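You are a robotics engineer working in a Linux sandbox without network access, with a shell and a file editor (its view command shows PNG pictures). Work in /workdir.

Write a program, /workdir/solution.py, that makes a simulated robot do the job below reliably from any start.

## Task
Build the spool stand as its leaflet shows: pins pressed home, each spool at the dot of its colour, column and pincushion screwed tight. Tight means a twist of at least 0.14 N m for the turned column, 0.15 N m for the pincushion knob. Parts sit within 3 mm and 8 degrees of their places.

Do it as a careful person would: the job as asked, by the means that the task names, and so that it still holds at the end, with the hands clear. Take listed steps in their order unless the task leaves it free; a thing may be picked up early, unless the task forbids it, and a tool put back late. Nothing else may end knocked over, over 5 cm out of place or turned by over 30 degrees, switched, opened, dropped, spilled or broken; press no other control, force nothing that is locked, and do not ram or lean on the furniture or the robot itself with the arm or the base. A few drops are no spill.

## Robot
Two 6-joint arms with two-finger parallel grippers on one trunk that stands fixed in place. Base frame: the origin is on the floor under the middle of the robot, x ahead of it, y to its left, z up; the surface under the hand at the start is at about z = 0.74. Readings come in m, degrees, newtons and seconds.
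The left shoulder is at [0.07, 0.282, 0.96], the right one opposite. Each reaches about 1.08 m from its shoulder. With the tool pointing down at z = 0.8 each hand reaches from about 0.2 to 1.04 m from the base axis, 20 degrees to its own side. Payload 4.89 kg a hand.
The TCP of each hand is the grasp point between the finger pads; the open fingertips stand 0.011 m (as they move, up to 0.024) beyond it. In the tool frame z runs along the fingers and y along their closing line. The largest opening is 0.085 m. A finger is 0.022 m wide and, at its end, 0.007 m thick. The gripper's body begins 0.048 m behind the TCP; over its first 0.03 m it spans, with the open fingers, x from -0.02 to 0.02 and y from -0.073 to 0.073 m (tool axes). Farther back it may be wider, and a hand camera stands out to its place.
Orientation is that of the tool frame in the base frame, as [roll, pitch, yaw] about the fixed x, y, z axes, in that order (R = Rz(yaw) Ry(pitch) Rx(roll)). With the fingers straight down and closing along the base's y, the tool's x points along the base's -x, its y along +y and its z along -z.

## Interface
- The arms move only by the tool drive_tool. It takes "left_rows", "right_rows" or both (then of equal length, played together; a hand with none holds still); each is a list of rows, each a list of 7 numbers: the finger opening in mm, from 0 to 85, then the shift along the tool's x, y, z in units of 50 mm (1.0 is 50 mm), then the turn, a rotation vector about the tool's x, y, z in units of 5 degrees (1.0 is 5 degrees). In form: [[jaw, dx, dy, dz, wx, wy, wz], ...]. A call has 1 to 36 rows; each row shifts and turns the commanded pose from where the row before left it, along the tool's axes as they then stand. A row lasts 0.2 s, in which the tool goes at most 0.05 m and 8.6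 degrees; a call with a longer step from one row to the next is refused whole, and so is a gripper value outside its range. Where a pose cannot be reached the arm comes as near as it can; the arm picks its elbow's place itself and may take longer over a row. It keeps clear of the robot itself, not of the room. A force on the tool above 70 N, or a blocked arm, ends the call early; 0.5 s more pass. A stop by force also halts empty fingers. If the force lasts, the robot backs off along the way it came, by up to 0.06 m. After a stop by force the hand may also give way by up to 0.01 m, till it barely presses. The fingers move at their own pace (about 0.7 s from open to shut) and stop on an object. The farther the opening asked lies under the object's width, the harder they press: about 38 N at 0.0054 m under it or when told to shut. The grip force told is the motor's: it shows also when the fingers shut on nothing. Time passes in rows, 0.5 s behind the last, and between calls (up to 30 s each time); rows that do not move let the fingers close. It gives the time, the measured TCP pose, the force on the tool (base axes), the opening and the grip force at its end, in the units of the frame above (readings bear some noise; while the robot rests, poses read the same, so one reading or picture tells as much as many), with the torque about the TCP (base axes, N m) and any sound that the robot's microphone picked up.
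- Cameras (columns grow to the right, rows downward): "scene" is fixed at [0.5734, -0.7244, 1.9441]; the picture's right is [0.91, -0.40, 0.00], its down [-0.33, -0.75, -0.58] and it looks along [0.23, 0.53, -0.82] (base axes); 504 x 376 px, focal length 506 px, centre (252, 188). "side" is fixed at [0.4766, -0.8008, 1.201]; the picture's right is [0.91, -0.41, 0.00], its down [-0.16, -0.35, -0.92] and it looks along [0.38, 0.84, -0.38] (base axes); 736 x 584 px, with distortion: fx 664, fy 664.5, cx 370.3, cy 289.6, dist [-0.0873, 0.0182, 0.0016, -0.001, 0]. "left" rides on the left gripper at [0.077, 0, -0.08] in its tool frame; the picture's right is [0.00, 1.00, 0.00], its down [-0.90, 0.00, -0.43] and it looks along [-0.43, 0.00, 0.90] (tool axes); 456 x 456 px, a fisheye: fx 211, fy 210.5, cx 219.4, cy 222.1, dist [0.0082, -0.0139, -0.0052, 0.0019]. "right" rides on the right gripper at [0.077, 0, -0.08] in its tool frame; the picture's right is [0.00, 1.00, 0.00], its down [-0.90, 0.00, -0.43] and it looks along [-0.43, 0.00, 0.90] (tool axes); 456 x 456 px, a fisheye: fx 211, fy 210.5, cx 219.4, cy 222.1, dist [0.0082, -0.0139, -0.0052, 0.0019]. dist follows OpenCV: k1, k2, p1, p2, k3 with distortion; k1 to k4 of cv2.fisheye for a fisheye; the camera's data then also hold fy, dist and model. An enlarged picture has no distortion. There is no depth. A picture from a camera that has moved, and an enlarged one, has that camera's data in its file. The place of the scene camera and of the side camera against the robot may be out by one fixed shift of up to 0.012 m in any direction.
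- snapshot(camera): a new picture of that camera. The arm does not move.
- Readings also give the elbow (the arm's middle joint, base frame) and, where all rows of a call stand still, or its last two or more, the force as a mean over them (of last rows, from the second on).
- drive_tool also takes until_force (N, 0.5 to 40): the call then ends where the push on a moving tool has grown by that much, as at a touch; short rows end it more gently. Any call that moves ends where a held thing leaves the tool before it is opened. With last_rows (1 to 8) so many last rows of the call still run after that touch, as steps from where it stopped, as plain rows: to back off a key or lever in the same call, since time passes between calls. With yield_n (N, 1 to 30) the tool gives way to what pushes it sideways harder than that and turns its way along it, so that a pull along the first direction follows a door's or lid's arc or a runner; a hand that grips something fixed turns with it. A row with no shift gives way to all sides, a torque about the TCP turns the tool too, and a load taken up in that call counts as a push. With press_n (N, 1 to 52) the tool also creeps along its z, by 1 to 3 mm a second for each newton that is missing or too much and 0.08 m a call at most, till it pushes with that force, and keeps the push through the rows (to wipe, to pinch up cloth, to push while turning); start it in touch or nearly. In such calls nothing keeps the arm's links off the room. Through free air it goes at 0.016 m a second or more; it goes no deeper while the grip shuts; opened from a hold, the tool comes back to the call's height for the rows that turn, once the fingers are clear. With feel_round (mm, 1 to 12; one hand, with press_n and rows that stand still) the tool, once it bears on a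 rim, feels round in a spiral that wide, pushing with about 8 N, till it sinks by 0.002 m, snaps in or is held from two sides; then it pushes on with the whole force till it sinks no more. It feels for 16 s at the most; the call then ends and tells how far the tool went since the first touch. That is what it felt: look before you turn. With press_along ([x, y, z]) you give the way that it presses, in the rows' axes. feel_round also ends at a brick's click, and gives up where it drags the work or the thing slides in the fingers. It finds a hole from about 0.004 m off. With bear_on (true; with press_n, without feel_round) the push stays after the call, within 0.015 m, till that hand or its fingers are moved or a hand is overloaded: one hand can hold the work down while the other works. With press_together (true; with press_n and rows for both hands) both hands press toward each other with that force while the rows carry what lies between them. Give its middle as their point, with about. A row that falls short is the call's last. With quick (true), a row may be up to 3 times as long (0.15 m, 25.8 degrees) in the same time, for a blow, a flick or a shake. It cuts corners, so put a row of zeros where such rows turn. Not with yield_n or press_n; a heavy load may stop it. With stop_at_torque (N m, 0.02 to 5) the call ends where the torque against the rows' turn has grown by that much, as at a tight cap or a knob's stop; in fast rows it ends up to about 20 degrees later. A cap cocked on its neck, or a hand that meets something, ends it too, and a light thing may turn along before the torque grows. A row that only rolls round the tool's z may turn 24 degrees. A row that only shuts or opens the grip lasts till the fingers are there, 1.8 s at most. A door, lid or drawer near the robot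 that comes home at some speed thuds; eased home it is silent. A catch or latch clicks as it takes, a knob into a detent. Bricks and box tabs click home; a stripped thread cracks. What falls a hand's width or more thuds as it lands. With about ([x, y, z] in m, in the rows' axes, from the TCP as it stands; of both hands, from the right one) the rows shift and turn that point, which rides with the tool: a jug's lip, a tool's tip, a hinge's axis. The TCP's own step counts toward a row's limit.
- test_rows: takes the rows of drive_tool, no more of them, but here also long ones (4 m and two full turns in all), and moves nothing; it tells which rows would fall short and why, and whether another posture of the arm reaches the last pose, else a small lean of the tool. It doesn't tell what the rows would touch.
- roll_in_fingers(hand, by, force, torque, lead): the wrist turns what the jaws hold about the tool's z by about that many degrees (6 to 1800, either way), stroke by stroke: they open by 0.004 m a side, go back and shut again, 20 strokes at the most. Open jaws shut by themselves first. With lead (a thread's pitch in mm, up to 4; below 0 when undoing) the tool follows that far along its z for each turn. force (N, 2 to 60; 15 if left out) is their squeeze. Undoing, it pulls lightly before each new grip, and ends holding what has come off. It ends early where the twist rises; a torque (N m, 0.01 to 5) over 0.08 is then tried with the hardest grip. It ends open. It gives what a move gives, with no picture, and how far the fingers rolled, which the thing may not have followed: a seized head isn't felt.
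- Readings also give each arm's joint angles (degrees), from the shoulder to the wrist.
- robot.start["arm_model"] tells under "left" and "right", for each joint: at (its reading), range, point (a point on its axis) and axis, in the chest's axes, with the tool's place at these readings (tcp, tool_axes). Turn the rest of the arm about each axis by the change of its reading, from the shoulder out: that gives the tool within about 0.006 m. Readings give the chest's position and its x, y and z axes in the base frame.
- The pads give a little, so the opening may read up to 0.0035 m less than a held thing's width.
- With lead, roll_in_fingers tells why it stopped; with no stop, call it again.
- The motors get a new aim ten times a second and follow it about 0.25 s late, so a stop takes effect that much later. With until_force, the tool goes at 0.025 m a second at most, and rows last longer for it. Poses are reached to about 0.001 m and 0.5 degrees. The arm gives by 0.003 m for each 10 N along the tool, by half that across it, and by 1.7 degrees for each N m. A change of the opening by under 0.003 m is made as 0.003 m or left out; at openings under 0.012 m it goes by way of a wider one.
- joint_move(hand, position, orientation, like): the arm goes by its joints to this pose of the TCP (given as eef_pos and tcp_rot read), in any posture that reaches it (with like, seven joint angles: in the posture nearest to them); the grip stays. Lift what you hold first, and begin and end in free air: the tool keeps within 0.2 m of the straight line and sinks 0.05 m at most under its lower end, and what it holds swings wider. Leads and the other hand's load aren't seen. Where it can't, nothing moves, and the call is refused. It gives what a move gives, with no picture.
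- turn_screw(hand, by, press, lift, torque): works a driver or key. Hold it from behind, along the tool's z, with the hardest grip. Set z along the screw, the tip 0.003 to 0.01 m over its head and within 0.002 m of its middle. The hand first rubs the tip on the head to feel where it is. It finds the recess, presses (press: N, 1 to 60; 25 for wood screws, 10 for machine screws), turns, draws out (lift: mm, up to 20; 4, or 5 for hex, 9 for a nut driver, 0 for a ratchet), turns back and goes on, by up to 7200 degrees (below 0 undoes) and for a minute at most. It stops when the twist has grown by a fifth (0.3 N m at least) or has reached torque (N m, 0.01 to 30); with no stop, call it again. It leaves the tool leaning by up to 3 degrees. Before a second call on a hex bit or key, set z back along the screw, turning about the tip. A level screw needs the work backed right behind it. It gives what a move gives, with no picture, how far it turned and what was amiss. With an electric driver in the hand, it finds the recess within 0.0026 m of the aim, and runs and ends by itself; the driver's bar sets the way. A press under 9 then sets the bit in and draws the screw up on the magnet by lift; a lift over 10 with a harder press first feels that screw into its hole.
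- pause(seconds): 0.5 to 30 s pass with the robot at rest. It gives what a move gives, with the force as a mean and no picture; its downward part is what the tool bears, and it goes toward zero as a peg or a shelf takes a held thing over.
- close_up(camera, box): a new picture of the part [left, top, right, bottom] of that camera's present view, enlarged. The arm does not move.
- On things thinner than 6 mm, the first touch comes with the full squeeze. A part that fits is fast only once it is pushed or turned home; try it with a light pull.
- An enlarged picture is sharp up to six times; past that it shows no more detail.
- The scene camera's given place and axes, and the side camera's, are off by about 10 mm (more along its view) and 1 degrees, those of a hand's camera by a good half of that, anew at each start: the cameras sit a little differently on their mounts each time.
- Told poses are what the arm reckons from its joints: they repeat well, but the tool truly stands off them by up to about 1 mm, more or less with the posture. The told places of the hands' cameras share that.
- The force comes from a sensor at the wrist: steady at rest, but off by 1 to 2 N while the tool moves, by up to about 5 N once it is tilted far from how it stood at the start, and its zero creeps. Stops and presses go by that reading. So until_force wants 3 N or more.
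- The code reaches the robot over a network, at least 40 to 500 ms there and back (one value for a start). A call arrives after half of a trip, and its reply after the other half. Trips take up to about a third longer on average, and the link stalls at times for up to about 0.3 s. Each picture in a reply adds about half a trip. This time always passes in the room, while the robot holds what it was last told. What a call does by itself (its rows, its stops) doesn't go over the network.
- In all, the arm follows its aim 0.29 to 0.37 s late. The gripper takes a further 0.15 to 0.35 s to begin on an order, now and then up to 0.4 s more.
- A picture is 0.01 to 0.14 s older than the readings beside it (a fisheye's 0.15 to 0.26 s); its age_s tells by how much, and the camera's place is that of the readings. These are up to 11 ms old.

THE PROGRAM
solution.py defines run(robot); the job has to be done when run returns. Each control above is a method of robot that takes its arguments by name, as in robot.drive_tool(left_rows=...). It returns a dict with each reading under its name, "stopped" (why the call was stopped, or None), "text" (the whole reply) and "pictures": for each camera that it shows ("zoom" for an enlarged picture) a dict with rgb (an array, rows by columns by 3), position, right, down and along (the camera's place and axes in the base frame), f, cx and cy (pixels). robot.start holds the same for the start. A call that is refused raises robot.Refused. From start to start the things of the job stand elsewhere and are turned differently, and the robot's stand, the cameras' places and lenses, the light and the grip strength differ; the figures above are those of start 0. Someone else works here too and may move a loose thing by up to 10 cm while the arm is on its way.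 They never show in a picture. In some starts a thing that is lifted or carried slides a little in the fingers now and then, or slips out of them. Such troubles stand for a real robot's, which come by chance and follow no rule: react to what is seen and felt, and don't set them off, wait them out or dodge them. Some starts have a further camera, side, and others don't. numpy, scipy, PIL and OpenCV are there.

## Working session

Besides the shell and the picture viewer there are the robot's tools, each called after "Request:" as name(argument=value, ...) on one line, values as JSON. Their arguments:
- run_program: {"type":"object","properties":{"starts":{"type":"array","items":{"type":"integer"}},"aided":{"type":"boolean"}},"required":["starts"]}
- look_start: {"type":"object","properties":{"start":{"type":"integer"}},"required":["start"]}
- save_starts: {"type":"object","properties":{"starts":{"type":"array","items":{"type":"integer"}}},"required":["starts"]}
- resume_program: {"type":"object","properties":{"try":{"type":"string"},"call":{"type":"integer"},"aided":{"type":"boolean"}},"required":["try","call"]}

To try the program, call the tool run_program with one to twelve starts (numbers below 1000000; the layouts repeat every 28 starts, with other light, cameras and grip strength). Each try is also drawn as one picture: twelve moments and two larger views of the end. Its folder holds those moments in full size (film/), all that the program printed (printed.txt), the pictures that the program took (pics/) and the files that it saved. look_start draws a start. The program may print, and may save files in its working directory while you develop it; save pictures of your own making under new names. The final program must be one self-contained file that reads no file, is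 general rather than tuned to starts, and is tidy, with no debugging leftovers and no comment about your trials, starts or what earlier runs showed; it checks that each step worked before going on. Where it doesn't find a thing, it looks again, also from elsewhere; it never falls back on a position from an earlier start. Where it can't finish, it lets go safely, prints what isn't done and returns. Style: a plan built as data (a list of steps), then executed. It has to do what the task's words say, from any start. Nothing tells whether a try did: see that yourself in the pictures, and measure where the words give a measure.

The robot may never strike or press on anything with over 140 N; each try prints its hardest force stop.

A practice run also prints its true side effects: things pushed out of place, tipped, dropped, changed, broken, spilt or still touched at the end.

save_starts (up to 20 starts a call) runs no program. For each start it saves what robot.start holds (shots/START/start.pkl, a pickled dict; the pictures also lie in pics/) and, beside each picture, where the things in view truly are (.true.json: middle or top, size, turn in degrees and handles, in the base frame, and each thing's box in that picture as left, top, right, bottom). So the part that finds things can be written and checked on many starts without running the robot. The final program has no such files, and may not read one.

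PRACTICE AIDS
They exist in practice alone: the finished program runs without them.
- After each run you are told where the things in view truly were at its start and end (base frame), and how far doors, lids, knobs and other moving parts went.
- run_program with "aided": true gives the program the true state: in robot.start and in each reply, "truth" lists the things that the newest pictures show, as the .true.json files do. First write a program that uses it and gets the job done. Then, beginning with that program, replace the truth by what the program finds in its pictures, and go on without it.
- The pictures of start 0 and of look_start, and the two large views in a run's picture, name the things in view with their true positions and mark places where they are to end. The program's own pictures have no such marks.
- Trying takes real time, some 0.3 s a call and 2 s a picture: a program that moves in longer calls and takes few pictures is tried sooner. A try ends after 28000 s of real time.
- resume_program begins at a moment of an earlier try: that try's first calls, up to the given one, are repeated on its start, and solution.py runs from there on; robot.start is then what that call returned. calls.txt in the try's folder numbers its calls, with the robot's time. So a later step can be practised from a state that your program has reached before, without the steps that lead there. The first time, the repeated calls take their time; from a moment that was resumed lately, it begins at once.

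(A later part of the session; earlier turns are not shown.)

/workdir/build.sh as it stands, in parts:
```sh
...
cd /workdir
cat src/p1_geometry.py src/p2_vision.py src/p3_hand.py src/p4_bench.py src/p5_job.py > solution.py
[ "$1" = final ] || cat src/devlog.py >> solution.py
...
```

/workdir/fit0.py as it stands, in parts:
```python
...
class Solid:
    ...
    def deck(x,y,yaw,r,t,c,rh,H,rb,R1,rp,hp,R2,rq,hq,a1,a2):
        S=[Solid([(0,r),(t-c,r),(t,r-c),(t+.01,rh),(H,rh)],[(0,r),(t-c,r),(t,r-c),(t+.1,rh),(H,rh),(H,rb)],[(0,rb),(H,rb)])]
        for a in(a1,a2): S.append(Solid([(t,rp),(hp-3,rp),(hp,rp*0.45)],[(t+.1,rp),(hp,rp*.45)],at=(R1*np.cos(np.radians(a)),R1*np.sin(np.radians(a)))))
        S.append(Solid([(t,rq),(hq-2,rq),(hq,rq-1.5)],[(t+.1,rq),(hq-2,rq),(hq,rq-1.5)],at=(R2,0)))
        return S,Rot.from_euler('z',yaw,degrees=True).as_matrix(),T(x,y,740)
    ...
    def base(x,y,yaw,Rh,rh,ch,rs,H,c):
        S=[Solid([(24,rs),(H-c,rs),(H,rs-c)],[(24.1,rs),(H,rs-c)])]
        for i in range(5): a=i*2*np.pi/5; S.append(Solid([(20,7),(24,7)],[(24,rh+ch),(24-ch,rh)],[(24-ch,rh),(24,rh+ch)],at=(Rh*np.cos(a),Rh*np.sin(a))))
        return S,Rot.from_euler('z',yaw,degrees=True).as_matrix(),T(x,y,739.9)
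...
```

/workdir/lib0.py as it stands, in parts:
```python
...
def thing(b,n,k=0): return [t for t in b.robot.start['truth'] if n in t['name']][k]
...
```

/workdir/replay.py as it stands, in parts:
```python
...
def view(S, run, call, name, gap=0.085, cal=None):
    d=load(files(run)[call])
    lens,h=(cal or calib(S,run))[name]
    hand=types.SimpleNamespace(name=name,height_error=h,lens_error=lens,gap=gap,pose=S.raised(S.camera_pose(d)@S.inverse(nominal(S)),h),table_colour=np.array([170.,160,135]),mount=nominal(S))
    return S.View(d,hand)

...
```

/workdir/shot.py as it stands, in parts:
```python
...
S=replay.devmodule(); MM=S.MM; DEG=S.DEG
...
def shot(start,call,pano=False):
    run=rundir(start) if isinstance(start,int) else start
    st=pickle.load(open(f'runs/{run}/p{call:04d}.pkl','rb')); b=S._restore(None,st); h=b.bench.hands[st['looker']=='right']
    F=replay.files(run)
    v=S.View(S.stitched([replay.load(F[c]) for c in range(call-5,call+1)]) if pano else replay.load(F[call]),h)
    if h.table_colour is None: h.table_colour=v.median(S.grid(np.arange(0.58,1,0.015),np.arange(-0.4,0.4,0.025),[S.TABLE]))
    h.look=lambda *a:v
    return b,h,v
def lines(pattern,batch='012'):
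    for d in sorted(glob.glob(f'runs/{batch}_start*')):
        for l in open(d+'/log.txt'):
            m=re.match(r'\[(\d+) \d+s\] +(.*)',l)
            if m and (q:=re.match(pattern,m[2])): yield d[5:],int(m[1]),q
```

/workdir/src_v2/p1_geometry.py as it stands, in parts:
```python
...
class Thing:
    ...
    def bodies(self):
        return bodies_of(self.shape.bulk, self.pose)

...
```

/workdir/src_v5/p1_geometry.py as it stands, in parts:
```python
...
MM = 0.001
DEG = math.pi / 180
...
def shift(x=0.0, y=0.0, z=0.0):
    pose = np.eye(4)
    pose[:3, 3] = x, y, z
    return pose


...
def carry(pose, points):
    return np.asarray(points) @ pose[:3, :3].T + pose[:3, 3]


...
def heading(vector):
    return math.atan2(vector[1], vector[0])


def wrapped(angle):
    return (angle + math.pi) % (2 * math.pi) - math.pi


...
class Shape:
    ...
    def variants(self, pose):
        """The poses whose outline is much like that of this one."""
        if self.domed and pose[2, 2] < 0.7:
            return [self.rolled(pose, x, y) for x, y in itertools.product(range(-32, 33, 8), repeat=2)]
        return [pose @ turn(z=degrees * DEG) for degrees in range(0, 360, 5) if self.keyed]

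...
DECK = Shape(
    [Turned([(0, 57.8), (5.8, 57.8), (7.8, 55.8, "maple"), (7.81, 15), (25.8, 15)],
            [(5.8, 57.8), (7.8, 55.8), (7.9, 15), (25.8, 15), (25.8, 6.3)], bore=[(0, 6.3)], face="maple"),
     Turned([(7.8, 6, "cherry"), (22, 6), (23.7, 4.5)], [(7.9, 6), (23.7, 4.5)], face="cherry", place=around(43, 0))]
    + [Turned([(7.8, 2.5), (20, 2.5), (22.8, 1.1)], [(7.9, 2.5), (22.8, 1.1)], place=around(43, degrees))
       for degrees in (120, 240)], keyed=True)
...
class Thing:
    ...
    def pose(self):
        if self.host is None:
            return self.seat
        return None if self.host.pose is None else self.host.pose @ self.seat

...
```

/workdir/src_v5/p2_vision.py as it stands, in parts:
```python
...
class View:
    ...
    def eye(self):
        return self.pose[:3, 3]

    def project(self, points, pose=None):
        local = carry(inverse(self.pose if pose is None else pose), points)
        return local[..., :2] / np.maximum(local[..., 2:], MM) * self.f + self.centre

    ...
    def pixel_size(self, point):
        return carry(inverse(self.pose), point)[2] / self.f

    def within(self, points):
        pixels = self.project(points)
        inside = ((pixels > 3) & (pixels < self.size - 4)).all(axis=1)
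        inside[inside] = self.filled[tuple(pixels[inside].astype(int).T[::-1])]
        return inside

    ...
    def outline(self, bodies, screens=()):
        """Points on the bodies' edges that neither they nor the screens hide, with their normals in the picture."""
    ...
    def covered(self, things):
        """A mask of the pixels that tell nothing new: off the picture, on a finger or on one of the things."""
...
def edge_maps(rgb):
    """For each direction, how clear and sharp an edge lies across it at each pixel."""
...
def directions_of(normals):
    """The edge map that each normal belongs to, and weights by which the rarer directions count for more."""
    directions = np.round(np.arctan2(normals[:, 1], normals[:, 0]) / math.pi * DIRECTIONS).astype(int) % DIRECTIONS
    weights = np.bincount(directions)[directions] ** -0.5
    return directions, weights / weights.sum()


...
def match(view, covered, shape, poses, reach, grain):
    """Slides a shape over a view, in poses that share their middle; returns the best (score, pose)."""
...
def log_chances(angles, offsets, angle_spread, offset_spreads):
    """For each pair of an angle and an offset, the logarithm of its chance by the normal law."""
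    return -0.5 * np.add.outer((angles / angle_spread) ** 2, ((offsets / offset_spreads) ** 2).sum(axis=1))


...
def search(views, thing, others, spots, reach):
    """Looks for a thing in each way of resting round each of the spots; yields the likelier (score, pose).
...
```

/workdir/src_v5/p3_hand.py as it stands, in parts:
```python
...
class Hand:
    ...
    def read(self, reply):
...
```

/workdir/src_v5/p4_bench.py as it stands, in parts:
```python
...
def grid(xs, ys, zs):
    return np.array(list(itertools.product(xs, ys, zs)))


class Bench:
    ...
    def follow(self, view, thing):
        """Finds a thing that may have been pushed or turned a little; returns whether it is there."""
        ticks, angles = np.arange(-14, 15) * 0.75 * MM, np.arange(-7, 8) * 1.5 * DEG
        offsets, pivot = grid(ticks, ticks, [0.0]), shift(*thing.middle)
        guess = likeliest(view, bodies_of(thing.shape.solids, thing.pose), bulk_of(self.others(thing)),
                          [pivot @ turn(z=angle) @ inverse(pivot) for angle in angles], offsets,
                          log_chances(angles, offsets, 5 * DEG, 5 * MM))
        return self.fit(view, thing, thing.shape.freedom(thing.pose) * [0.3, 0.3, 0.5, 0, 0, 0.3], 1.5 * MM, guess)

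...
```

View /workdir/tmp/m.jpg

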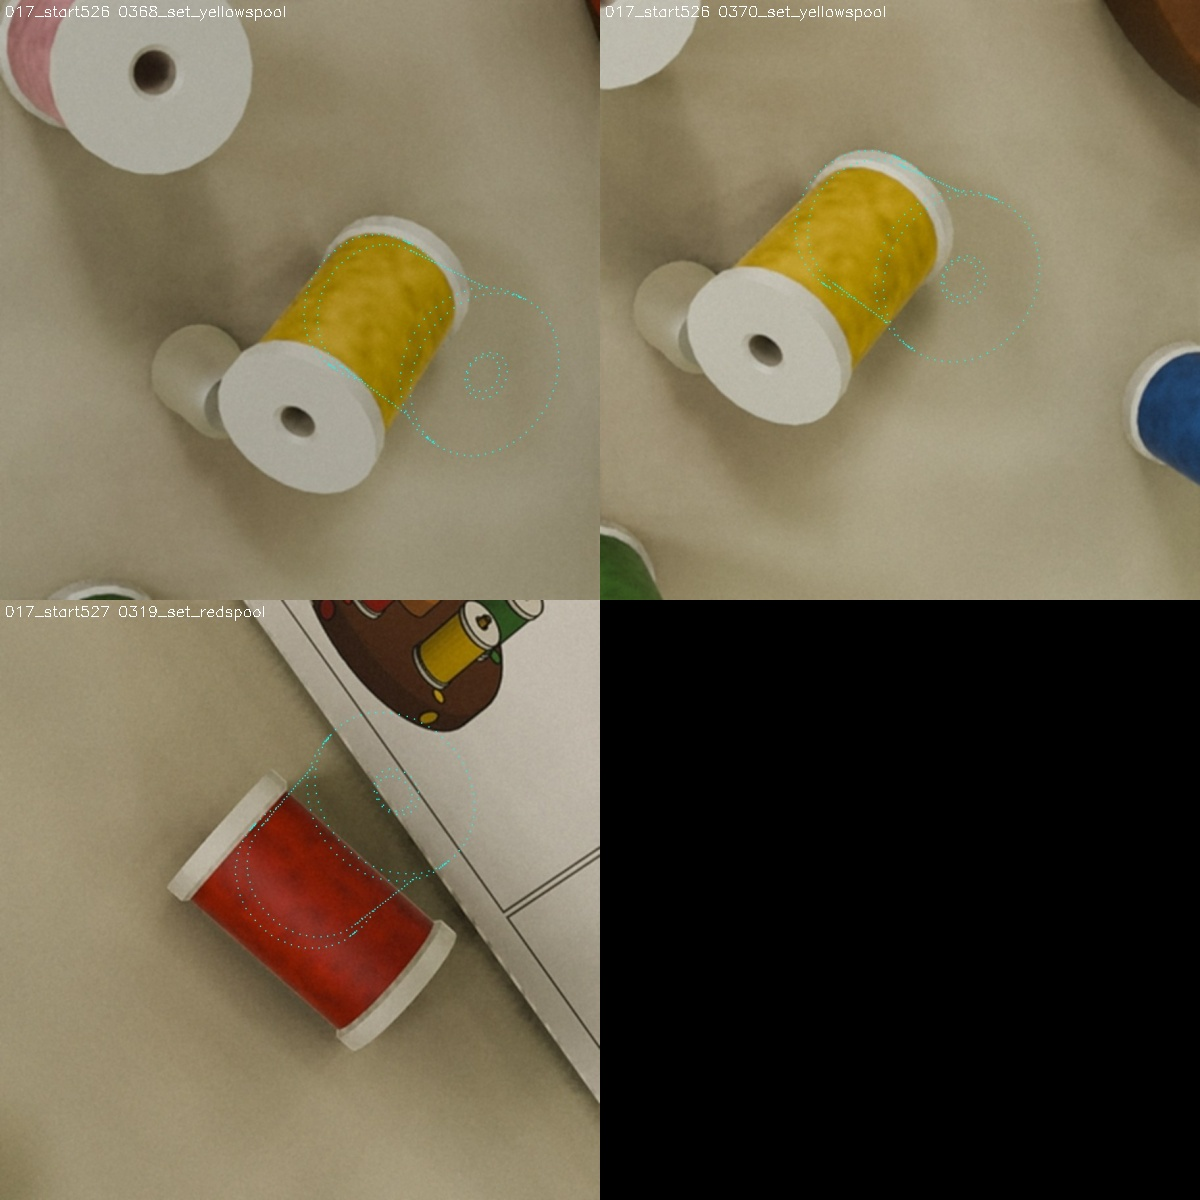

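View /workdir/runs/017_start508/film/11_1297s.png

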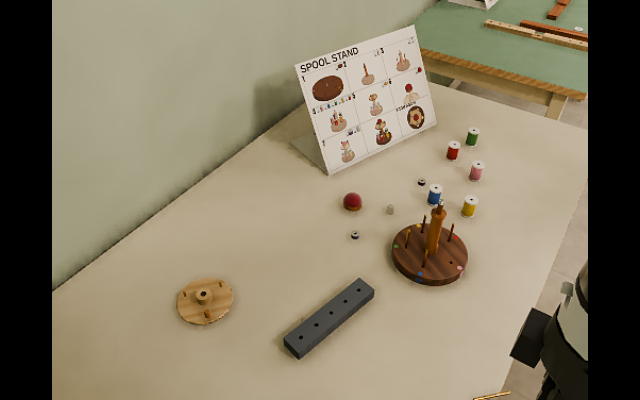

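```bash
cd /workdir && for r in 510 511 525; do echo == $r; c=$(grep "fingers missed" runs/017_start$r/log.txt | head -1 | sed -E 's/\[([0-9]+).*/\1/'); W=190 ./lg 017_start$r $((c-8)) $((c)) | grep -v "recognise.* 1.00" | tail -12;  W=190 ./lg 017_start$r 0 $c | grep -E "INJECTED"; done
```

```text
== 510
[293 746s] fit base share 0.88 moved [-0.1 0.4 0. ] turned [ 0. 0. -0.] at [741.2 0.7 752.1] truth-est [-0.2 0.3 -0.6] yaw -104.0 est 166.5
[294 746s] fit yellow spool share 0.94 moved [-0.4 -0.4 0.2] turned [ 0. -0.1 -0. ] at [712.7 -45.8 789. ] truth-est [ 0.3 0.8 -0. ]
[294 746s] STEP green spool
[294 746s] take green spool right slant -15 for rest [776.2 -40.3 764.1]
[296 752s] settle green spool score 0.76 moved [-1.4 0. -0.1] at [ 711.2 -358.2 764.6] truth-est [0.8 0.2 0.4]
[297 754s] r n3 [ 711.7 -358. 864.2] roll -7.0 F [ 0.5 -0.7 -0.4] Tz 0.0 gap 46.5 
[298 758s] r n16 {until_force: 5} [ 711.1 -357.8 794.6] roll -7.0 F [ 0.5 -0.5 -0.5] Tz 0.0 gap 46.5 
[299 759s] r n1 [ 711.1 -357.8 794.6] roll -7.0 F [ 0.5 -0.5 -0.5] Tz 0.0 gap 0.0 
[300 761s] r n1 [ 711. -357.8 794.6] roll -7.0 F [ 0.4 -0.5 -0.5] Tz 0.01 gap 45.6 
[300 761s] TROUBLE the fingers missed the green spool
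[300 761s] PREPARE
== 511
[564 1226s] fit deck share 0.82 moved [0.7 0. 0. ] turned [ 0. 0. -1.9] at [712.3 -2.4 891.8] truth-est [-0.3 0.4 0.2] yaw 59.0 est -30.9
[565 1226s] fit knob share 0.95 moved [0.3 0.2 0.3] turned [-0.1 -0.3 -0. ] at [712.6 -2.2 923.6] truth-est [-0.6 0.2 0.4]
[565 1226s] STEP bobbin 1
[565 1226s] take bobbin 1 left slant -15 for rest [713. 40.6 886.7]
[567 1233s] settle bobbin 1 score 0.50 moved [ 1. -1.1 0.2] at [ 602. -187. 745.6] truth-est [-1. 1. 0.4]
[568 1235s] l n3 [ 599.3 -184.4 827.5] roll -6.6 F [ 0.4 -1.2 1.5] Tz 0.08 gap 34.3 
[569 1236s] l n3 [ 599.3 -184.3 827.6] roll -6.6 F [ 0.3 -1.1 1.7] Tz 0.07 gap 34.3 
[570 1240s] l n14 {until_force: 5} [ 599.3 -184.1 767.8] roll -6.6 F [ 0.2 -1.1 1. ] Tz 0.09 gap 34.3 
[571 1242s] l n1 [ 599.3 -184.1 767.9] roll -6.6 F [ 0. -1.1 1. ] Tz 0.09 gap 0.0 
[572 1243s] l n1 [ 599.3 -184.1 767.9] roll -6.6 F [ 0. -1.1 1.1] Tz 0.09 gap 34.7 
[572 1243s] TROUBLE the fingers missed the bobbin 1
[572 1243s] PREPARE
[231 546s] INJECTED DROP pin 5
[407 869s] INJECTED DROP pink spool
== 525
[309 699s] settle pin 4 score 0.24 moved [3.4 1.2 0.1] at [902.8 368.2 750.6] truth-est [-117.8 -329.2 16.4] tilt 90
[309 699s] recognise pin 4 0.00 
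[309 699s] STEP pin 4
[309 699s] take pin 4 left slant -15 for press [779.8 33.2 750. ]
[311 706s] fit base share 0.81 moved [-1.4 1.1 0.4] turned [ 0. 0. -0.1] at [738.9 -2.5 752.4] truth-est [ 0.1 0.5 -0.9] yaw -83.0 est -173.1
[312 708s] l n3 [778.3 35.1 876.9] roll -92.7 F [-0.3 -0.1 0.7] Tz 0.0 gap 23.7 
[313 710s] l n3 [778.3 35.1 877. ] roll -92.7 F [-0.3 -0.1 1. ] Tz 0.01 gap 23.7 
[314 713s] l n14 {until_force: 5} [778.5 34.9 816.8] roll -92.7 F [0.1 0.1 0.9] Tz 0.0 gap 23.7 
[315 715s] l n1 [778.5 34.9 816.8] roll -93.3 F [ 0.2 -0.1 1.1] Tz -0.01 gap 0.0 
[316 716s] l n1 [778.5 34.9 816.8] roll -93.3 F [ 0.2 -0.1 1.2] Tz -0.01 gap 24.1 
[316 716s] TROUBLE the fingers missed the pin 4
[316 716s] PREPARE
[242 593s] INJECTED DROP pin 4
```

```bash
cd /workdir && cat shot.py replay.py t_mc.py t_mock.py | head -220
```

```text
"""Exact replay of a picture with the state that the program had when it took it."""
from dev import *; import replay, re, functools
S=replay.devmodule(); MM=S.MM; DEG=S.DEG
def rundir(start): return sorted(glob.glob(f'runs/*_start{start}'))[-1][5:]
def shot(start,call,pano=False):
    run=rundir(start) if isinstance(start,int) else start
    st=pickle.load(open(f'runs/{run}/p{call:04d}.pkl','rb')); b=S._restore(None,st); h=b.bench.hands[st['looker']=='right']
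    F=replay.files(run)
    v=S.View(S.stitched([replay.load(F[c]) for c in range(call-5,call+1)]) if pano else replay.load(F[call]),h)
    if h.table_colour is None: h.table_colour=v.median(S.grid(np.arange(0.58,1,0.015),np.arange(-0.4,0.4,0.025),[S.TABLE]))
    h.look=lambda *a:v
    return b,h,v
def lines(pattern,batch='012'):
    for d in sorted(glob.glob(f'runs/{batch}_start*')):
        for l in open(d+'/log.txt'):
            m=re.match(r'\[(\d+) \d+s\] +(.*)',l)
            if m and (q:=re.match(pattern,m[2])): yield d[5:],int(m[1]),q
"""Offline access to a run's pictures."""
import re, json, glob, types, numpy as np, cv2, math, functools
def calib(S, run):
    out={}
    for line in open(f'runs/{run}/log.txt'):
        m=re.search(r'calibrated (\w+) \[(.*?)\] \[(.*?)\] (\S+)',line)
        if m:
            t=np.array(m[2].split(),float)/1000; w=np.array(m[3].split(),float)/10*S.DEG
            out[m[1]]=(S.shift(*t)@S.turn(*w), float(m[4])/1000)
    return out
@functools.cache
def files(run):
    calls=[int(l.split()[0]) for l in open(f'runs/{run}/calls.txt') if 'close_up' in l]
    fs=sorted(glob.glob(f'runs/{run}/pics/*zoom.json'),key=lambda f:int(f.split('/')[-1].split('_')[0]))
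    return dict(zip(calls[-len(fs):],fs))
def load(f):
    d=json.load(open(f)); d['rgb']=cv2.imread(f[:-5]+'.png')[:,:,::-1].copy(); return d
TILT=math.atan2(0.4316,0.9021)
def nominal(S):
    return S.frame(np.column_stack([[0,1,0],[-math.cos(TILT),0,-math.sin(TILT)],[-math.sin(TILT),0,math.cos(TILT)]]),[0.077,0,-0.0797])
def view(S, run, call, name, gap=0.085, cal=None):
    d=load(files(run)[call])
    lens,h=(cal or calib(S,run))[name]
    hand=types.SimpleNamespace(name=name,height_error=h,lens_error=lens,gap=gap,pose=S.raised(S.camera_pose(d)@S.inverse(nominal(S)),h),table_colour=np.array([170.,160,135]),mount=nominal(S))
    return S.View(d,hand)

def pano(S, run, last, name, cal=None, gap=0.085):
    """The panorama whose last tile is this call."""
    tiles=[load(files(run)[c]) for c in range(last-5,last+1)]
    v0=view(S,run,last,name,gap,cal); v=S.View(S.stitched(tiles),v0.hand)
    v.hand.table_colour=v.median(S.grid(np.arange(0.58,1,0.015),np.arange(-0.4,0.4,0.025),[0.74]))
    return v
def devmodule():
    import os, sys
    src=''.join(open(f'/workdir/src/{p}.py').read() for p in ('p1_geometry','p2_vision','p3_hand','p4_bench','p5_job'))
    m=types.ModuleType('S'); sys.modules['S']=m; exec(compile(src,'all.py','exec'),m.__dict__); open('/workdir/all.py','w').write(src)
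    d=open('/workdir/src/devlog.py').read(); exec(d[d.index('def _restore'):d.index("_wrap(Builder, 'attempt'")],m.__dict__)
    return m
def state(S, run, call):
    import pickle
    return S._restore(None, pickle.load(open(f'runs/{run}/s{call:04d}.pkl','rb')))
def draw(S, v, bodies, screens=(), k=2, gain=1.3, colour=(255,255,0), im=None):
    if im is None: im=cv2.resize(np.clip(v.rgb*gain,0,255).astype(np.uint8)[:,:,::-1],None,fx=k,fy=k,interpolation=cv2.INTER_CUBIC)
    p,_=v.outline(bodies,[*screens,*v.fingers])
    for x,y in np.round((v.project(p)+.5)*k-.5).astype(int):
        if 0<=x<im.shape[1] and 0<=y<im.shape[0]: im[y:y+2,x:x+2]=colour
    return im
"""Monte Carlo of dropped parts: planning only."""
from shot import *
from scipy.spatial import cKDTree
def rig(b,log):
    bench=b.bench
    for h in bench.hands:
        def travel(goal,cloud,floor,h=h):
            boxes=S.gripper_boxes(h.opening)
            if h.load:
                p=S.carry(h.load.seat,h.load.shape.cloud); boxes=np.concatenate([boxes,[[p.min(0),p.max(0)]]])
            S.route(h.side,h.aim,goal,boxes,cloud,floor,bool(h.load)); h.aim=h.pose=goal
        h.travel=travel
    def take(m):
        h,thing=m.hand,m.thing; h.opening=m.grasp.opening; thing.put(m.pose,thing.host)
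        bench.fly(h,S.raised(m.pose@m.grasp.tool,S.HOVER)); h.aim=h.pose=m.pose@m.grasp.tool; thing.put(m.pose,h); h.load=thing; h.grasp=m.grasp; b.t0=S.tipped(h.pose@S.turn(x=math.pi))
    def enter(m):
        h,thing=m.hand,m.thing; h.aim=h.pose=S.raised(h.pose,.03)
        bench.fly(h,b.tool_for(m,m.step.lead_in+.035)); h.aim=h.pose=b.tool_for(m,0)
        log.append(f"{thing.name[:4]}{h.name[0].upper()}{b.t0}/{S.tipped(h.pose@S.turn(x=math.pi))}"+('e' if m.grasp.width==thing.shape.height else '')+('' if m.step.host else f">{S.tipped(thing.pose)}")+('>rack' if m.step.host=='rack' else ''))
    def release(h,pose,host): h.load.put(pose,host); h.load=None; h.aim=h.pose=S.raised(h.pose,S.HOVER)
    b.take,b.enter,b.release=take,enter,release; b.screw=lambda m:None; b.check=lambda h,s:None
def case(seed):
    rng=np.random.default_rng(seed)
    steps=[(r,c,q[1]) for r,c,q in STEPS]; run,call,name=steps[rng.integers(len(steps))]
    b=replay.state(S,run,call); bench=b.bench; t=bench.things[name]; step=next(s for s in S.PLAN if s.part==name)
    if t.pose is None or any(h.load for h in bench.hands) or not t.loose: return
    a=t.middle; z=bench.seat_of(step)[:3,3]; t.lose()
    tree=cKDTree(bench.cloud(t)[:,:2][bench.cloud(t)[:,2]<.79])
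    rests=t.rests; rest=rests[-1] if t.shape is S.PIN else rests[rng.choice([0,1,1,1,len(rests)-1])] if len(rests)>1 else rests[0]
    for _ in range(200):
        yaw=rng.uniform(0,2*math.pi); spot=a+(z-a)*rng.uniform(0,.7)+rng.normal(0,.03,3); spot[2]=S.TABLE
        P=S.shift(*spot)@S.turn(z=yaw)@rest[0]
        gap=lambda P:tree.query(S.carry(P,t.shape.cloud)[:,:2])[0].min()
        if gap(P)>.006: break
    else: return
    if abs(P[2,2])<.2:
        d=np.cross(P[:3,2],S.UP)*.002
        for _ in range(int(rng.exponential(.06)/.002)):
            Q=S.shift(*d)@P
            if gap(Q)<.0035 or Q[0,3]<.55 or abs(Q[1,3])>.5: break
            P=Q
    t.put(P); log=[]; rig(b,log); g=gap(P); t0=time.time(); where=(t.middle*1000).round().astype(int)[:2].tolist()
    try: b.perform(step); ok='ok'
    except S.Trouble as e: ok='FAIL '+str(e)
    print(seed,run[-3:],call,name,S.tipped(P),where,f'gap {g*1000:.0f}',f'{time.time()-t0:.0f}s',ok,' '.join(log),flush=True)
STEPS=[e for bt in('012','013') for e in lines(r'STEP (?!base)(.*)',bt) if e[0][-3:] not in('301','302','303','306','309','311','404','401')]
if __name__=='__main__':
    for seed in range(*map(int,sys.argv[1:])): case(seed)
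"""Runs the whole dev build against a kinematic mock with blank pictures."""
import os, sys, types, time, pickle, math, numpy as np
import t_dry, truthlib
from scipy.spatial.transform import Rotation
os.makedirs('tmp/mock',exist_ok=True)
src=open('solution.py').read(); here=os.getcwd()
def make(s, fails=0):
    fb=t_dry.fake_bench(s); st=truthlib.start(s%28)
    os.chdir('tmp/mock'); S=types.ModuleType('M'); sys.modules['M']=S; exec(compile(src,here+'/solution.py','exec'),S.__dict__)
    class R:
        class Refused(Exception): pass
        start=st; t=0.0; longest=0; turned=0; fails=0
        def __init__(r):
            r.pose={n:S.frame(Rotation.from_euler('xyz',st[n+'_tcp_rot'],degrees=True).as_matrix(),st[n+'_eef_pos']) for n in('left','right')}
            r.gap={'left':.085,'right':.085}; r.fails=fails
        def reply(r,**k):
            d=dict(t=r.t,stopped=None)
            for n,side in(('left',1),('right',-1)):
                P=r.pose[n]; d[n+'_eef_pos']=list(P[:3,3]); d[n+'_tcp_rot']=list(Rotation.from_matrix(P[:3,:3]).as_euler('xyz',degrees=True))
                d[n+'_ft_force']=[0,0,0]; d[n+'_ft_torque']=[0,0,k.get('tz',0)]; d[n+'_finger_gap']=r.gap[n]; d[n+'_grip_force']=0
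                d[n+'_joint angles']=[0]*6+[side*S.posture(side,P)[5]/S.DEG]
            return dict(d,**k)
        def drive_tool(r,**k):
            n='left' if 'left_rows' in k else 'right'; rows=np.array(k[n+'_rows']); side=1 if n=='left' else -1
            assert 1<=len(rows)<=36; mv=S._state.get('move'); out={}
            for row in rows:
                assert np.linalg.norm(row[1:4])<=1.0001, row
                assert np.linalg.norm(row[4:])*5<=(24 if np.abs(row[1:6]).max()<1e-3 else 8.6), row
                r.pose[n]=r.pose[n]@S.shift(*row[1:4]*.05)@S.turn(*row[4:]*5*S.DEG); r.t+=.2
                if S.joints_for(side,r.pose[n],0) is None: print('   out of reach',n,r.pose[n][:3,3],S.posture(side,r.pose[n])/S.DEG)
            r.t+=1; r.gap[n]=rows[-1,0]/1000 or mv.grasp.width
            if k.get('until_force')==4:
                stop={'press':.005,'screw':.005}.get(mv.step.joint,0)
                if r.fails and mv.step.host: r.fails-=1; stop=mv.step.lead_in+.002
                r.pose[n]=S.raised(r.pose[n],.006+stop); out['stopped']='force'; r.turned=0
            if 'stop_at_torque' in k:
                r.turned+=1
                if r.turned>3: out['stopped']='torque'; r.tz=.08
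            if 7.5<k.get('press_n',0)<8.5: r.tz+=.04; out['tz']=r.tz
            if k.get('press_n',0)>15: out['heard']='snap'
            return r.reply(**out)
        def close_up(r,camera,box):
            assert box[2]>box[0] and box[3]>box[1], box
            return dict(pictures=dict(zoom=dict(rgb=np.full((456,456,3),128,np.uint8),f=600.,cx=228,cy=228)))
    S._wrap(S.Builder,'take',lambda b,m:S._state.update(move=m)); S._wrap(S.Builder,'enter',lambda b,m:S._state.update(move=m))
    fit=S.Bench.fit; S.Bench.fit=lambda *a,**k:(fit(*a,**k),True)[1]
    settle=S.settle; S.settle=lambda v,c,t,p,*a:(settle(v,c,t,p,*a),(1.0,p))[1]
    def recognise(b,views,thing,anew): return 1.0,(thing.pose if thing.pose is not None else fb.bench.things[thing.name].pose)
    def rec(b,views,thing,anew):
        sc,p=recognise(b,views,thing,anew); return (sc,p) if p is not None else (0.0,None)
    S.Bench.recognise=rec
    S.View.median=lambda *a:np.array([170.,160,135])
    def calibrate(b,h):
        for tool in b.calibration_poses(h): b.fly(h,tool)
    S.Bench.calibrate=calibrate
    r=R(); t=time.time(); S.run(r); print(s,'sim',round(r.t),'real',round(time.time()-t),flush=True); os.chdir(here)
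for a in sys.argv[1:]: make(int(a.split(':')[0]),int((a+':0').split(':')[1]))
```

```bash
cd /workdir && cat > t_drag.py <<'EOF'
import glob,re,sys,numpy as np
rows=[]
for d in sorted(glob.glob('runs/01[237]_start*')):
    L=open(d+'/log.txt').read().split('\n')
    cur=None; tz={}; zero=0; deck=[]; base={}
    for l in L:
        m=re.search(r'STEP (.*)',l)
        if m: cur=m.group(1)
        m=re.search(r" [lr] n3 +\[.* Tz (-?[\d.]+) gap ([\d.]+)",l)
        if m and float(m[2])>(55 if cur=='knob' else 40): zero=float(m[1])
        m=re.search(r" [lr] n8 \{'press_n': [\d.]+\} .* Tz (-?[\d.]+)",l)
        if m and cur in('knob','column'): tz.setdefault(cur,[]).append(round(float(m[1])-zero,2))
        m=re.search(r'fit deck share.* yaw (-?[\d.]+) est',l)
        if m and cur=='knob': deck.append(float(m[1]))
        m=re.search(r'fit base.* yaw (-?[\d.]+) est',l)
        if m: base[cur]=float(m[1])
    if deck and 'knob' in tz: print(d[5:], 'drag',deck[-1]-deck[0],'pre',deck[-2]-deck[0], 'rel', deck[-1]-base.get('deck',0), 'col',tz['column'][-4:],'knob',tz['knob'][-9:])
EOF
python t_drag.py; cat t_find.py
```

```text
012_start300 drag -5.0 pre -1.0 rel -2.0 col [0.19, 0.2, 0.22, 0.23] knob [0.08, 0.1, 0.12, 0.15, 0.16, 0.18, 0.12, 0.14, 0.18]
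012_start301 drag -4.0 pre 0.0 rel -2.0 col [0.14, 0.15, 0.22, 0.23] knob [-0.03, 0.06, 0.09, 0.11, 0.14, 0.18, 0.17]
012_start302 drag 0.0 pre 1.0 rel 2.0 col [0.21, 0.21, 0.25, 0.3] knob [-0.01, 0.08, 0.1, 0.12, 0.16, 0.18, 0.23]
012_start303 drag -1.0 pre -1.0 rel 2.0 col [0.2, 0.22, 0.21, 0.26] knob [-0.05, 0.1, 0.13, 0.14, 0.21, 0.23]
012_start304 drag -5.0 pre -1.0 rel -2.0 col [0.17, 0.23, 0.21, 0.24] knob [0.0, 0.08, 0.09, 0.12, 0.14, 0.17, 0.17, 0.25, 0.34]
012_start305 drag -2.0 pre 0.0 rel 0.0 col [0.19, 0.21, 0.22, 0.24] knob [0.02, 0.05, 0.07, 0.09, 0.11, 0.16, 0.21, 0.2]
012_start306 drag 0.0 pre 0.0 rel 3.0 col [0.21, 0.21, 0.22, 0.41] knob [0.02, 0.06, 0.08, 0.13, 0.14, 0.17, 0.25]
012_start307 drag -7.0 pre -1.0 rel -4.0 col [0.04, 0.2, 0.25, 0.26] knob [0.07, 0.07, 0.07, 0.11, 0.15, 0.16, 0.16, 0.19, 0.22]
012_start308 drag -4.0 pre 0.0 rel -1.0 col [0.01, 0.01, 0.23, 0.25] knob [0.01, 0.08, 0.09, 0.1, 0.16, 0.17, 0.19]
012_start310 drag -1.0 pre -1.0 rel 1.0 col [0.18, 0.21, 0.22, 0.22] knob [0.0, 0.09, 0.14, 0.13, 0.18, 0.21]
013_start400 drag -4.0 pre 0.0 rel -2.0 col [0.2, 0.17, 0.25, 0.26] knob [0.04, 0.09, 0.12, 0.12, 0.17, 0.19, 0.22]
013_start402 drag -2.0 pre 0.0 rel 0.0 col [0.18, 0.21, 0.23, 0.24] knob [0.02, 0.07, 0.1, 0.13, 0.15, 0.16, 0.19, 0.23]
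013_start403 drag -1.0 pre 0.0 rel 2.0 col [0.21, 0.21, 0.25, 0.35] knob [0.02, 0.07, 0.08, 0.1, 0.13, 0.17, 0.22, 0.27]
013_start406 drag -1.0 pre -1.0 rel 2.0 col [0.19, 0.2, 0.23, 0.37] knob [0.06, 0.07, 0.08, 0.09, 0.15, 0.21, 0.27]
013_start407 drag -5.0 pre 0.0 rel -3.0 col [0.18, 0.2, 0.22, 0.24] knob [-0.04, 0.09, 0.1, 0.13, 0.15, 0.16, 0.19, 0.22]
013_start409 drag -2.0 pre 0.0 rel 0.0 col [0.18, 0.18, 0.24, 0.23] knob [0.03, 0.07, 0.1, 0.14, 0.17, 0.19, 0.25]
013_start410 drag -8.0 pre -1.0 rel -5.0 col [-0.02, 0.19, 0.22, 0.24] knob [0.08, 0.09, 0.12, 0.16, 0.17, 0.16, 0.17, 0.21, 0.29]
013_start411 drag -5.0 pre 1.0 rel -3.0 col [-0.01, 0.17, 0.22, 0.23] knob [-0.01, 0.08, 0.08, 0.1, 0.14, 0.17, 0.18, 0.2, 0.26]
017_start509 drag -1.0 pre 0.0 rel 2.0 col [0.18, 0.2, 0.24, 0.24] knob [0.03, 0.08, 0.08, 0.13, 0.15, 0.19, 0.18, 0.31]
017_start510 drag -1.0 pre 0.0 rel 3.0 col [0.21, 0.25, 0.21, 0.29] knob [0.02, 0.09, 0.12, 0.16, 0.17, 0.21, 0.29]
017_start511 drag -2.0 pre 0.0 rel 2.0 col [0.18, 0.2, 0.22, 0.23] knob [-0.02, 0.09, 0.12, 0.13, 0.15, 0.19, 0.23]
017_start524 drag -3.0 pre -2.0 rel 0.0 col [0.16, 0.19, 0.23, 0.23] knob [-0.01, 0.09, 0.1, 0.14, 0.22, 0.2]
017_start525 drag 55.0 pre 1.0 rel 58.0 col [0.14, 0.12, 0.19, 0.2] knob [-0.01, 0.08, 0.12, 0.14, 0.15, 0.18, 0.19, 0.21]
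017_start528 drag 0.0 pre 0.0 rel 3.0 col [0.22, 0.19, 0.17, 0.25] knob [0.0, 0.06, 0.08, 0.11, 0.13, 0.17, 0.23, 0.27]
017_start529 drag 26.0 pre 0.0 rel 29.0 col [0.08, 0.08, 0.19, 0.27] knob [-0.02, 0.07, 0.09, 0.12, 0.13, 0.22, 0.25]
017_start530 drag -3.0 pre 0.0 rel 0.0 col [0.13, 0.2, 0.24, 0.24] knob [0.01, 0.07, 0.11, 0.12, 0.16, 0.16, 0.22, 0.28]
017_start531 drag -4.0 pre 0.0 rel -1.0 col [0.15, 0.19, 0.24, 0.25] knob [0.0, 0.06, 0.09, 0.1, 0.14, 0.18, 0.21, 0.22]
from shot import *
CASES=[('013_start400',102,'thimble',(865,22)),('013_start400',118,'thimble',(865,22)),('013_start400',134,'thimble',(865,22)),('013_start400',620,'thimble',(865,22)),('013_start400',639,'thimble',(865,22)),
('013_start400',278,'pin 3',(752,-34)),('013_start400',278,'bobbin 2',None),('013_start401',481,'knob',(895,-267)),('013_start401',497,'knob',(895,-267)),('013_start401',513,'knob',(895,-267)),('013_start401',418,'pink spool',(743,-82)),
('013_start402',295,'red spool',(931,-302)),('013_start402',357,'green spool',(621,66)),('013_start403',175,'column',(610,-182)),('013_start403',437,'pink spool',(646,-142)),('013_start403',626,'thimble',(868,-123)),
('013_start404',278,'pin 5',(692,242)),('013_start404',294,'pin 5',(692,242)),('013_start405',373,'red spool',(862,-257)),('013_start405',373,'bobbin 2',(901,-183)),('013_start405',373,'thimble',(670,-150)),('013_start408',288,'pin 4',None),
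('012_start311',327,'yellow spool',None)]
for run,call,name,truth in CASES[int(sys.argv[1])::2]:
    calls=[int(f.split('/v')[1][:4]) for f in sorted(glob.glob(f'runs/{run}/v*_pano.jpg'))]
    k=max(i for i,c in enumerate(calls) if c<=call)
    b0,h0,v0=shot(run,calls[k-1],True); b,h,v=shot(run,calls[k],True); bench=b.bench; t=bench.things[name]; t0=time.time()
    t.lose()
    f=sorted(bench.findings([v0,v],t,True),key=lambda e:-e[0]); shown=[]
    for s,p in f:
        m=S.carry(p,t.shape.middle)
        if s>S.BLIND and all(np.linalg.norm(m-o[1])>.025 for o in shown): shown.append((s,m,S.tipped(p)))
    print(run[-3:],calls[k],name,truth,f'{time.time()-t0:.0f}s',' | '.join(f"{s:.2f} {(m*1000).round().astype(int).tolist()} {tp}"+(' OK' if truth and np.hypot(*(m[:2]*1000-truth))<15 else '') for s,m,tp in shown[:4]),flush=True)
```

```bash
cd /workdir && python - <<'EOF'
import re
def sub(f,a,b):
    s=open(f).read(); assert s.count(a)==1,(f,a,s.count(a)); open(f,'w').write(s.replace(a,b))
sub('src/p4_bench.py','''        """Finds a thing that may have been pushed or turned a little; returns whether it is there."""
        ticks, angles = np.arange(-14, 15) * 0.75 * MM, np.arange(-7, 8) * 1.5 * DEG
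        offsets, pivot = grid(ticks, ticks, [0.0]), shift(*thing.middle)
''','''        """Finds a thing that may have been pushed a little, or swung on its axle; returns whether it is there."""
        swing = 120 if thing.shape is DECK else 7
        ticks, angles = np.arange(-14, 15) * 0.75 * MM, np.arange(-swing, swing + 1) * 1.5 * DEG
        offsets, pivot = grid(ticks, ticks, [0.0]), shift(*thing.middle)
''')
sub('src/p4_bench.py','''log_chances(angles, offsets, 5 * DEG, 5 * MM))
        return self.fit''','''log_chances(np.minimum(np.abs(angles), 14 * DEG), offsets, 5 * DEG, 5 * MM))
        return self.fit''')
EOF
cat > t_swing.py <<'EOF'
from shot import *
import inspect
src=inspect.getsource if 0 else None
def scores_of(view,bodies,others,turns,shifts,odds):
    scale=max(1.0,0.55*MM/view.pixel_size(S.carry(bodies[0][1],bodies[0][0].middle)))
    layers=np.array(S.edge_maps(cv2.resize(view.rgb,None,fx=1/scale,fy=1/scale,interpolation=cv2.INTER_AREA)))
    scores=np.array(odds)*0+np.array(odds).max(axis=0)
    for row,turned in zip(scores,turns):
        points,normals=view.outline([(s,turned@p) for s,p in bodies],others+view.fingers)
        points,normals=points[view.within(points)],normals[view.within(points)]
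        if len(points)>=12:
            spaced=np.unique(view.project(points)//(3*scale),axis=0,return_index=True)[1]
            cells=((view.project(points[spaced]+shifts[:,None])+0.5)/scale).astype(int).clip(0,np.array(layers.shape[:0:-1])-1)
            d,w=S.directions_of(normals[spaced]); row+=40*layers[d,cells[...,1],cells[...,0]]@w
    OUT.append(scores.max(axis=1)); return np.eye(4)
OUT=[]; S.likeliest=scores_of
cases=[e for bt in ('013','017') for e in lines(r'fit deck share ([\d.]+).* yaw (-?[\d.]+) est (-?[\d.]+)',bt)]
k,n=int(sys.argv[1]),int(sys.argv[2])
for run,call,q in cases[k::n]:
    try: b,h,v=shot(run,call)
    except Exception as e: continue
    if v.size.max()>700: continue
    deck=b.bench.things['deck']; t0=time.time()
    err=S.wrapped((float(q[2])-90)*DEG-S.heading(deck.pose[:,0]))/DEG
    b.bench.follow(v,deck); sc=OUT[-1]; ang=np.arange(-120,121)*1.5
    near=np.abs((ang-err+180)%360-180)<6; home=np.abs(ang)<11
    print(run,call,q[1],f'err {err:.0f} true {sc[near].max():.1f} home {sc[home].max():.1f} other {sc[~near].max():.1f} at {ang[~near][sc[~near].argmax()]:.0f} margin {sc[near].max()-sc[~near].max():.1f} {time.time()-t0:.1f}s',flush=True)
EOF
export OMP_NUM_THREADS=1; (timeout 560 python t_swing.py 0 4 > tmp/sw0.txt & timeout 560 python t_swing.py 1 4 > tmp/sw1.txt; wait); cat tmp/sw[01].txt | wc -l; cat tmp/sw[01].txt | sort -k15 -n | head -20; cat tmp/sw[01].txt | awk '$5>8||$5<-8'
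```

```text
142
017_start509 591 0.67 err -0 true 22.8 home 22.8 other 23.0 at 114 margin -0.2 4.9s
017_start510 619 0.70 err -1 true 22.9 home 22.9 other 23.1 at 114 margin -0.2 5.3s
017_start529 612 0.61 err 31 true 26.1 home 26.3 other 26.3 at 3 margin -0.2 4.8s
013_start407 601 0.76 err -1 true 23.5 home 23.5 other 23.6 at 122 margin -0.1 7.0s
017_start530 632 0.75 err -0 true 21.2 home 21.2 other 21.3 at 122 margin -0.1 4.6s
017_start524 523 0.66 err 0 true 24.3 home 24.3 other 24.3 at 126 margin 0.0 5.0s
017_start529 615 0.70 err 28 true 26.8 home 26.7 other 26.7 at -2 margin 0.1 4.8s
017_start531 601 0.63 err -0 true 22.1 home 22.1 other 21.9 at -126 margin 0.2 4.7s
013_start406 569 0.64 err -0 true 23.6 home 23.6 other 23.3 at 116 margin 0.3 5.5s
013_start400 524 0.80 err -0 true 26.4 home 26.4 other 26.1 at 120 margin 0.4 4.6s
013_start410 541 0.75 err 0 true 22.7 home 22.7 other 22.3 at 120 margin 0.4 6.9s
013_start407 512 0.80 err 0 true 20.5 home 20.5 other 20.0 at 120 margin 0.5 5.0s
013_start403 705 0.68 err -0 true 24.7 home 24.7 other 24.1 at 6 margin 0.6 4.7s
013_start407 521 0.82 err 0 true 21.1 home 21.1 other 20.4 at 120 margin 0.6 5.6s
013_start411 679 0.66 err -0 true 23.7 home 23.7 other 23.1 at -122 margin 0.6 5.8s
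013_start403 591 0.76 err -0 true 25.7 home 25.7 other 25.0 at 120 margin 0.7 5.2s
017_start509 517 0.80 err -1 true 23.8 home 23.8 other 22.7 at 120 margin 1.0 4.9s
013_start400 553 0.78 err -0 true 22.6 home 22.6 other 21.6 at 120 margin 1.1 4.3s
017_start511 498 0.71 err 0 true 21.1 home 21.1 other 20.0 at -118 margin 1.1 5.2s
017_start511 507 0.77 err 0 true 21.9 home 21.9 other 20.8 at -120 margin 1.1 5.5s
017_start525 624 0.52 err 46 true 25.1 home 17.6 other 18.9 at 166 margin 6.2 5.3s
017_start525 668 0.54 err 39 true 22.9 home 20.5 other 20.9 at 116 margin 2.1 5.2s
017_start525 699 0.65 err 43 true 23.3 home 22.1 other 22.1 at 0 margin 1.3 5.0s
017_start529 572 0.53 err 32 true 25.5 home 20.6 other 23.2 at -88 margin 2.3 5.8s
017_start529 612 0.61 err 31 true 26.1 home 26.3 other 26.3 at 3 margin -0.2 4.8s
017_start525 630 0.56 err 47 true 25.5 home 19.6 other 20.7 at 117 margin 4.8 4.8s
017_start525 676 0.55 err 40 true 22.7 home 21.3 other 21.3 at 6 margin 1.4 5.4s
017_start529 583 0.52 err 31 true 23.4 home 19.9 other 19.9 at 9 margin 3.5 5.4s
017_start529 615 0.70 err 28 true 26.8 home 26.7 other 26.7 at -2 margin 0.1 4.8s
```

```bash
cd /workdir && python - <<'EOF'
s=open('t_swing.py').read()
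s=s.replace("k,n=int(sys.argv[1])","after={(r,c-1) for bt in ('012','013','017') for r,c,q in lines(r'fit knob share',bt)}\ncases=[e for bt in ('012','013','017') for e in lines(r'fit deck share ([\\d.]+).* yaw (-?[\\d.]+) est (-?[\\d.]+)',bt) if e[:2] in after]\nk,n=int(sys.argv[1])")
s=s.replace("    print(run,call,q[1],f'err","""    V=S.DECK.variants(deck.pose); cov=v.covered([b.bench.things['knob']]); ms=np.array([S.match(v,cov,S.DECK,[p],1.5*S.DECK.grain,1.2*MM)[0] for p in V]); a5=np.arange(0,360,5); n5=np.abs((a5-err+180)%360-180)<8
    print(f'match {ms[n5].max():.3f} {ms[~n5].max():.3f} at {a5[~n5][ms[~n5].argmax()]}',end=' ')
    print(run,call,q[1],f'err""")
open('t_swing2.py','w').write(s)
EOF
export OMP_NUM_THREADS=1; (timeout 560 python t_swing2.py 0 2 > tmp/sw0.txt & timeout 560 python t_swing2.py 1 2 > tmp/sw1.txt; wait); cat tmp/sw[01].txt
```

```text
match 0.524 0.472 at 5 012_start300 436 0.80 err -4 true 28.1 home 28.1 other 22.3 at 117 margin 5.8 7.3s
match 0.549 0.498 at 10 012_start302 507 0.85 err -1 true 28.1 home 28.1 other 23.2 at 120 margin 4.9 6.8s
match 0.536 0.464 at 10 012_start304 484 0.83 err -4 true 27.7 home 27.7 other 23.9 at 116 margin 3.8 7.0s
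match 0.544 0.484 at 350 012_start306 466 0.77 err 0 true 29.4 home 29.4 other 24.6 at -120 margin 4.8 6.9s
match 0.514 0.462 at 5 012_start308 476 0.86 err -4 true 27.4 home 27.4 other 23.7 at 116 margin 3.7 7.7s
match 0.501 0.460 at 345 013_start400 567 0.83 err -4 true 27.7 home 27.7 other 23.3 at -124 margin 4.4 7.3s
match 0.542 0.487 at 10 013_start403 565 0.83 err -1 true 28.5 home 28.5 other 24.1 at 120 margin 4.4 7.2s
match 0.557 0.480 at 215 013_start407 537 0.85 err -5 true 26.0 home 26.0 other 23.6 at -123 margin 2.5 7.7s
match 0.446 0.409 at 235 013_start410 512 0.78 err -8 true 25.1 home 25.1 other 20.7 at 4 margin 4.4 7.7s
match 0.561 0.471 at 10 017_start509 543 0.84 err -1 true 28.5 home 28.5 other 24.7 at -122 margin 3.8 8.1s
match 0.515 0.487 at 235 017_start511 564 0.82 err -2 true 29.0 home 29.0 other 23.2 at 118 margin 5.7 11.0s
match 0.517 0.477 at 70 017_start525 612 0.55 err 54 true 29.4 home 23.0 other 25.9 at 174 margin 3.5 8.2s
match 0.492 0.460 at 275 017_start529 553 0.51 err 26 true 29.2 home 21.7 other 22.4 at -14 margin 6.8 8.2s
match 0.563 0.487 at 10 017_start531 549 0.85 err -4 true 27.8 home 27.8 other 23.8 at 116 margin 4.0 9.1s
match 0.546 0.493 at 5 012_start301 510 0.81 err -5 true 28.1 home 28.1 other 23.4 at 114 margin 4.7 6.7s
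match 0.489 0.449 at 125 012_start303 571 0.85 err -0 true 27.1 home 27.1 other 22.3 at -122 margin 4.8 7.1s
match 0.513 0.475 at 240 012_start305 506 0.82 err -2 true 27.9 home 27.9 other 22.1 at -24 margin 5.8 6.9s
match 0.523 0.463 at 5 012_start307 473 0.80 err -6 true 26.8 home 26.8 other 23.1 at 114 margin 3.7 7.2s
match 0.572 0.495 at 15 012_start310 452 0.78 err -0 true 28.4 home 28.4 other 24.9 at 118 margin 3.5 7.3s
match 0.508 0.452 at 235 013_start402 532 0.81 err -3 true 28.2 home 28.2 other 22.4 at 117 margin 5.9 7.3s
match 0.559 0.493 at 345 013_start406 471 0.81 err -0 true 29.0 home 29.0 other 24.0 at -120 margin 5.0 7.1s
match 0.516 0.482 at 245 013_start409 512 0.84 err -2 true 28.8 home 28.8 other 23.0 at -122 margin 5.8 7.6s
match 0.517 0.470 at 5 013_start411 626 0.82 err -6 true 27.0 home 27.0 other 22.9 at -128 margin 4.1 7.4s
match 0.556 0.474 at 125 017_start510 507 0.87 err -1 true 29.7 home 29.7 other 24.4 at -122 margin 5.3 7.1s
match 0.532 0.476 at 115 017_start524 441 0.85 err -1 true 28.2 home 28.2 other 23.1 at 112 margin 5.1 9.9s
match 0.539 0.460 at 350 017_start528 626 0.79 err -0 true 26.3 home 26.3 other 22.5 at 120 margin 3.7 11.3s
match 0.528 0.471 at 195 017_start530 571 0.79 err -3 true 28.8 home 28.8 other 24.6 at -123 margin 4.3 10.6s
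```

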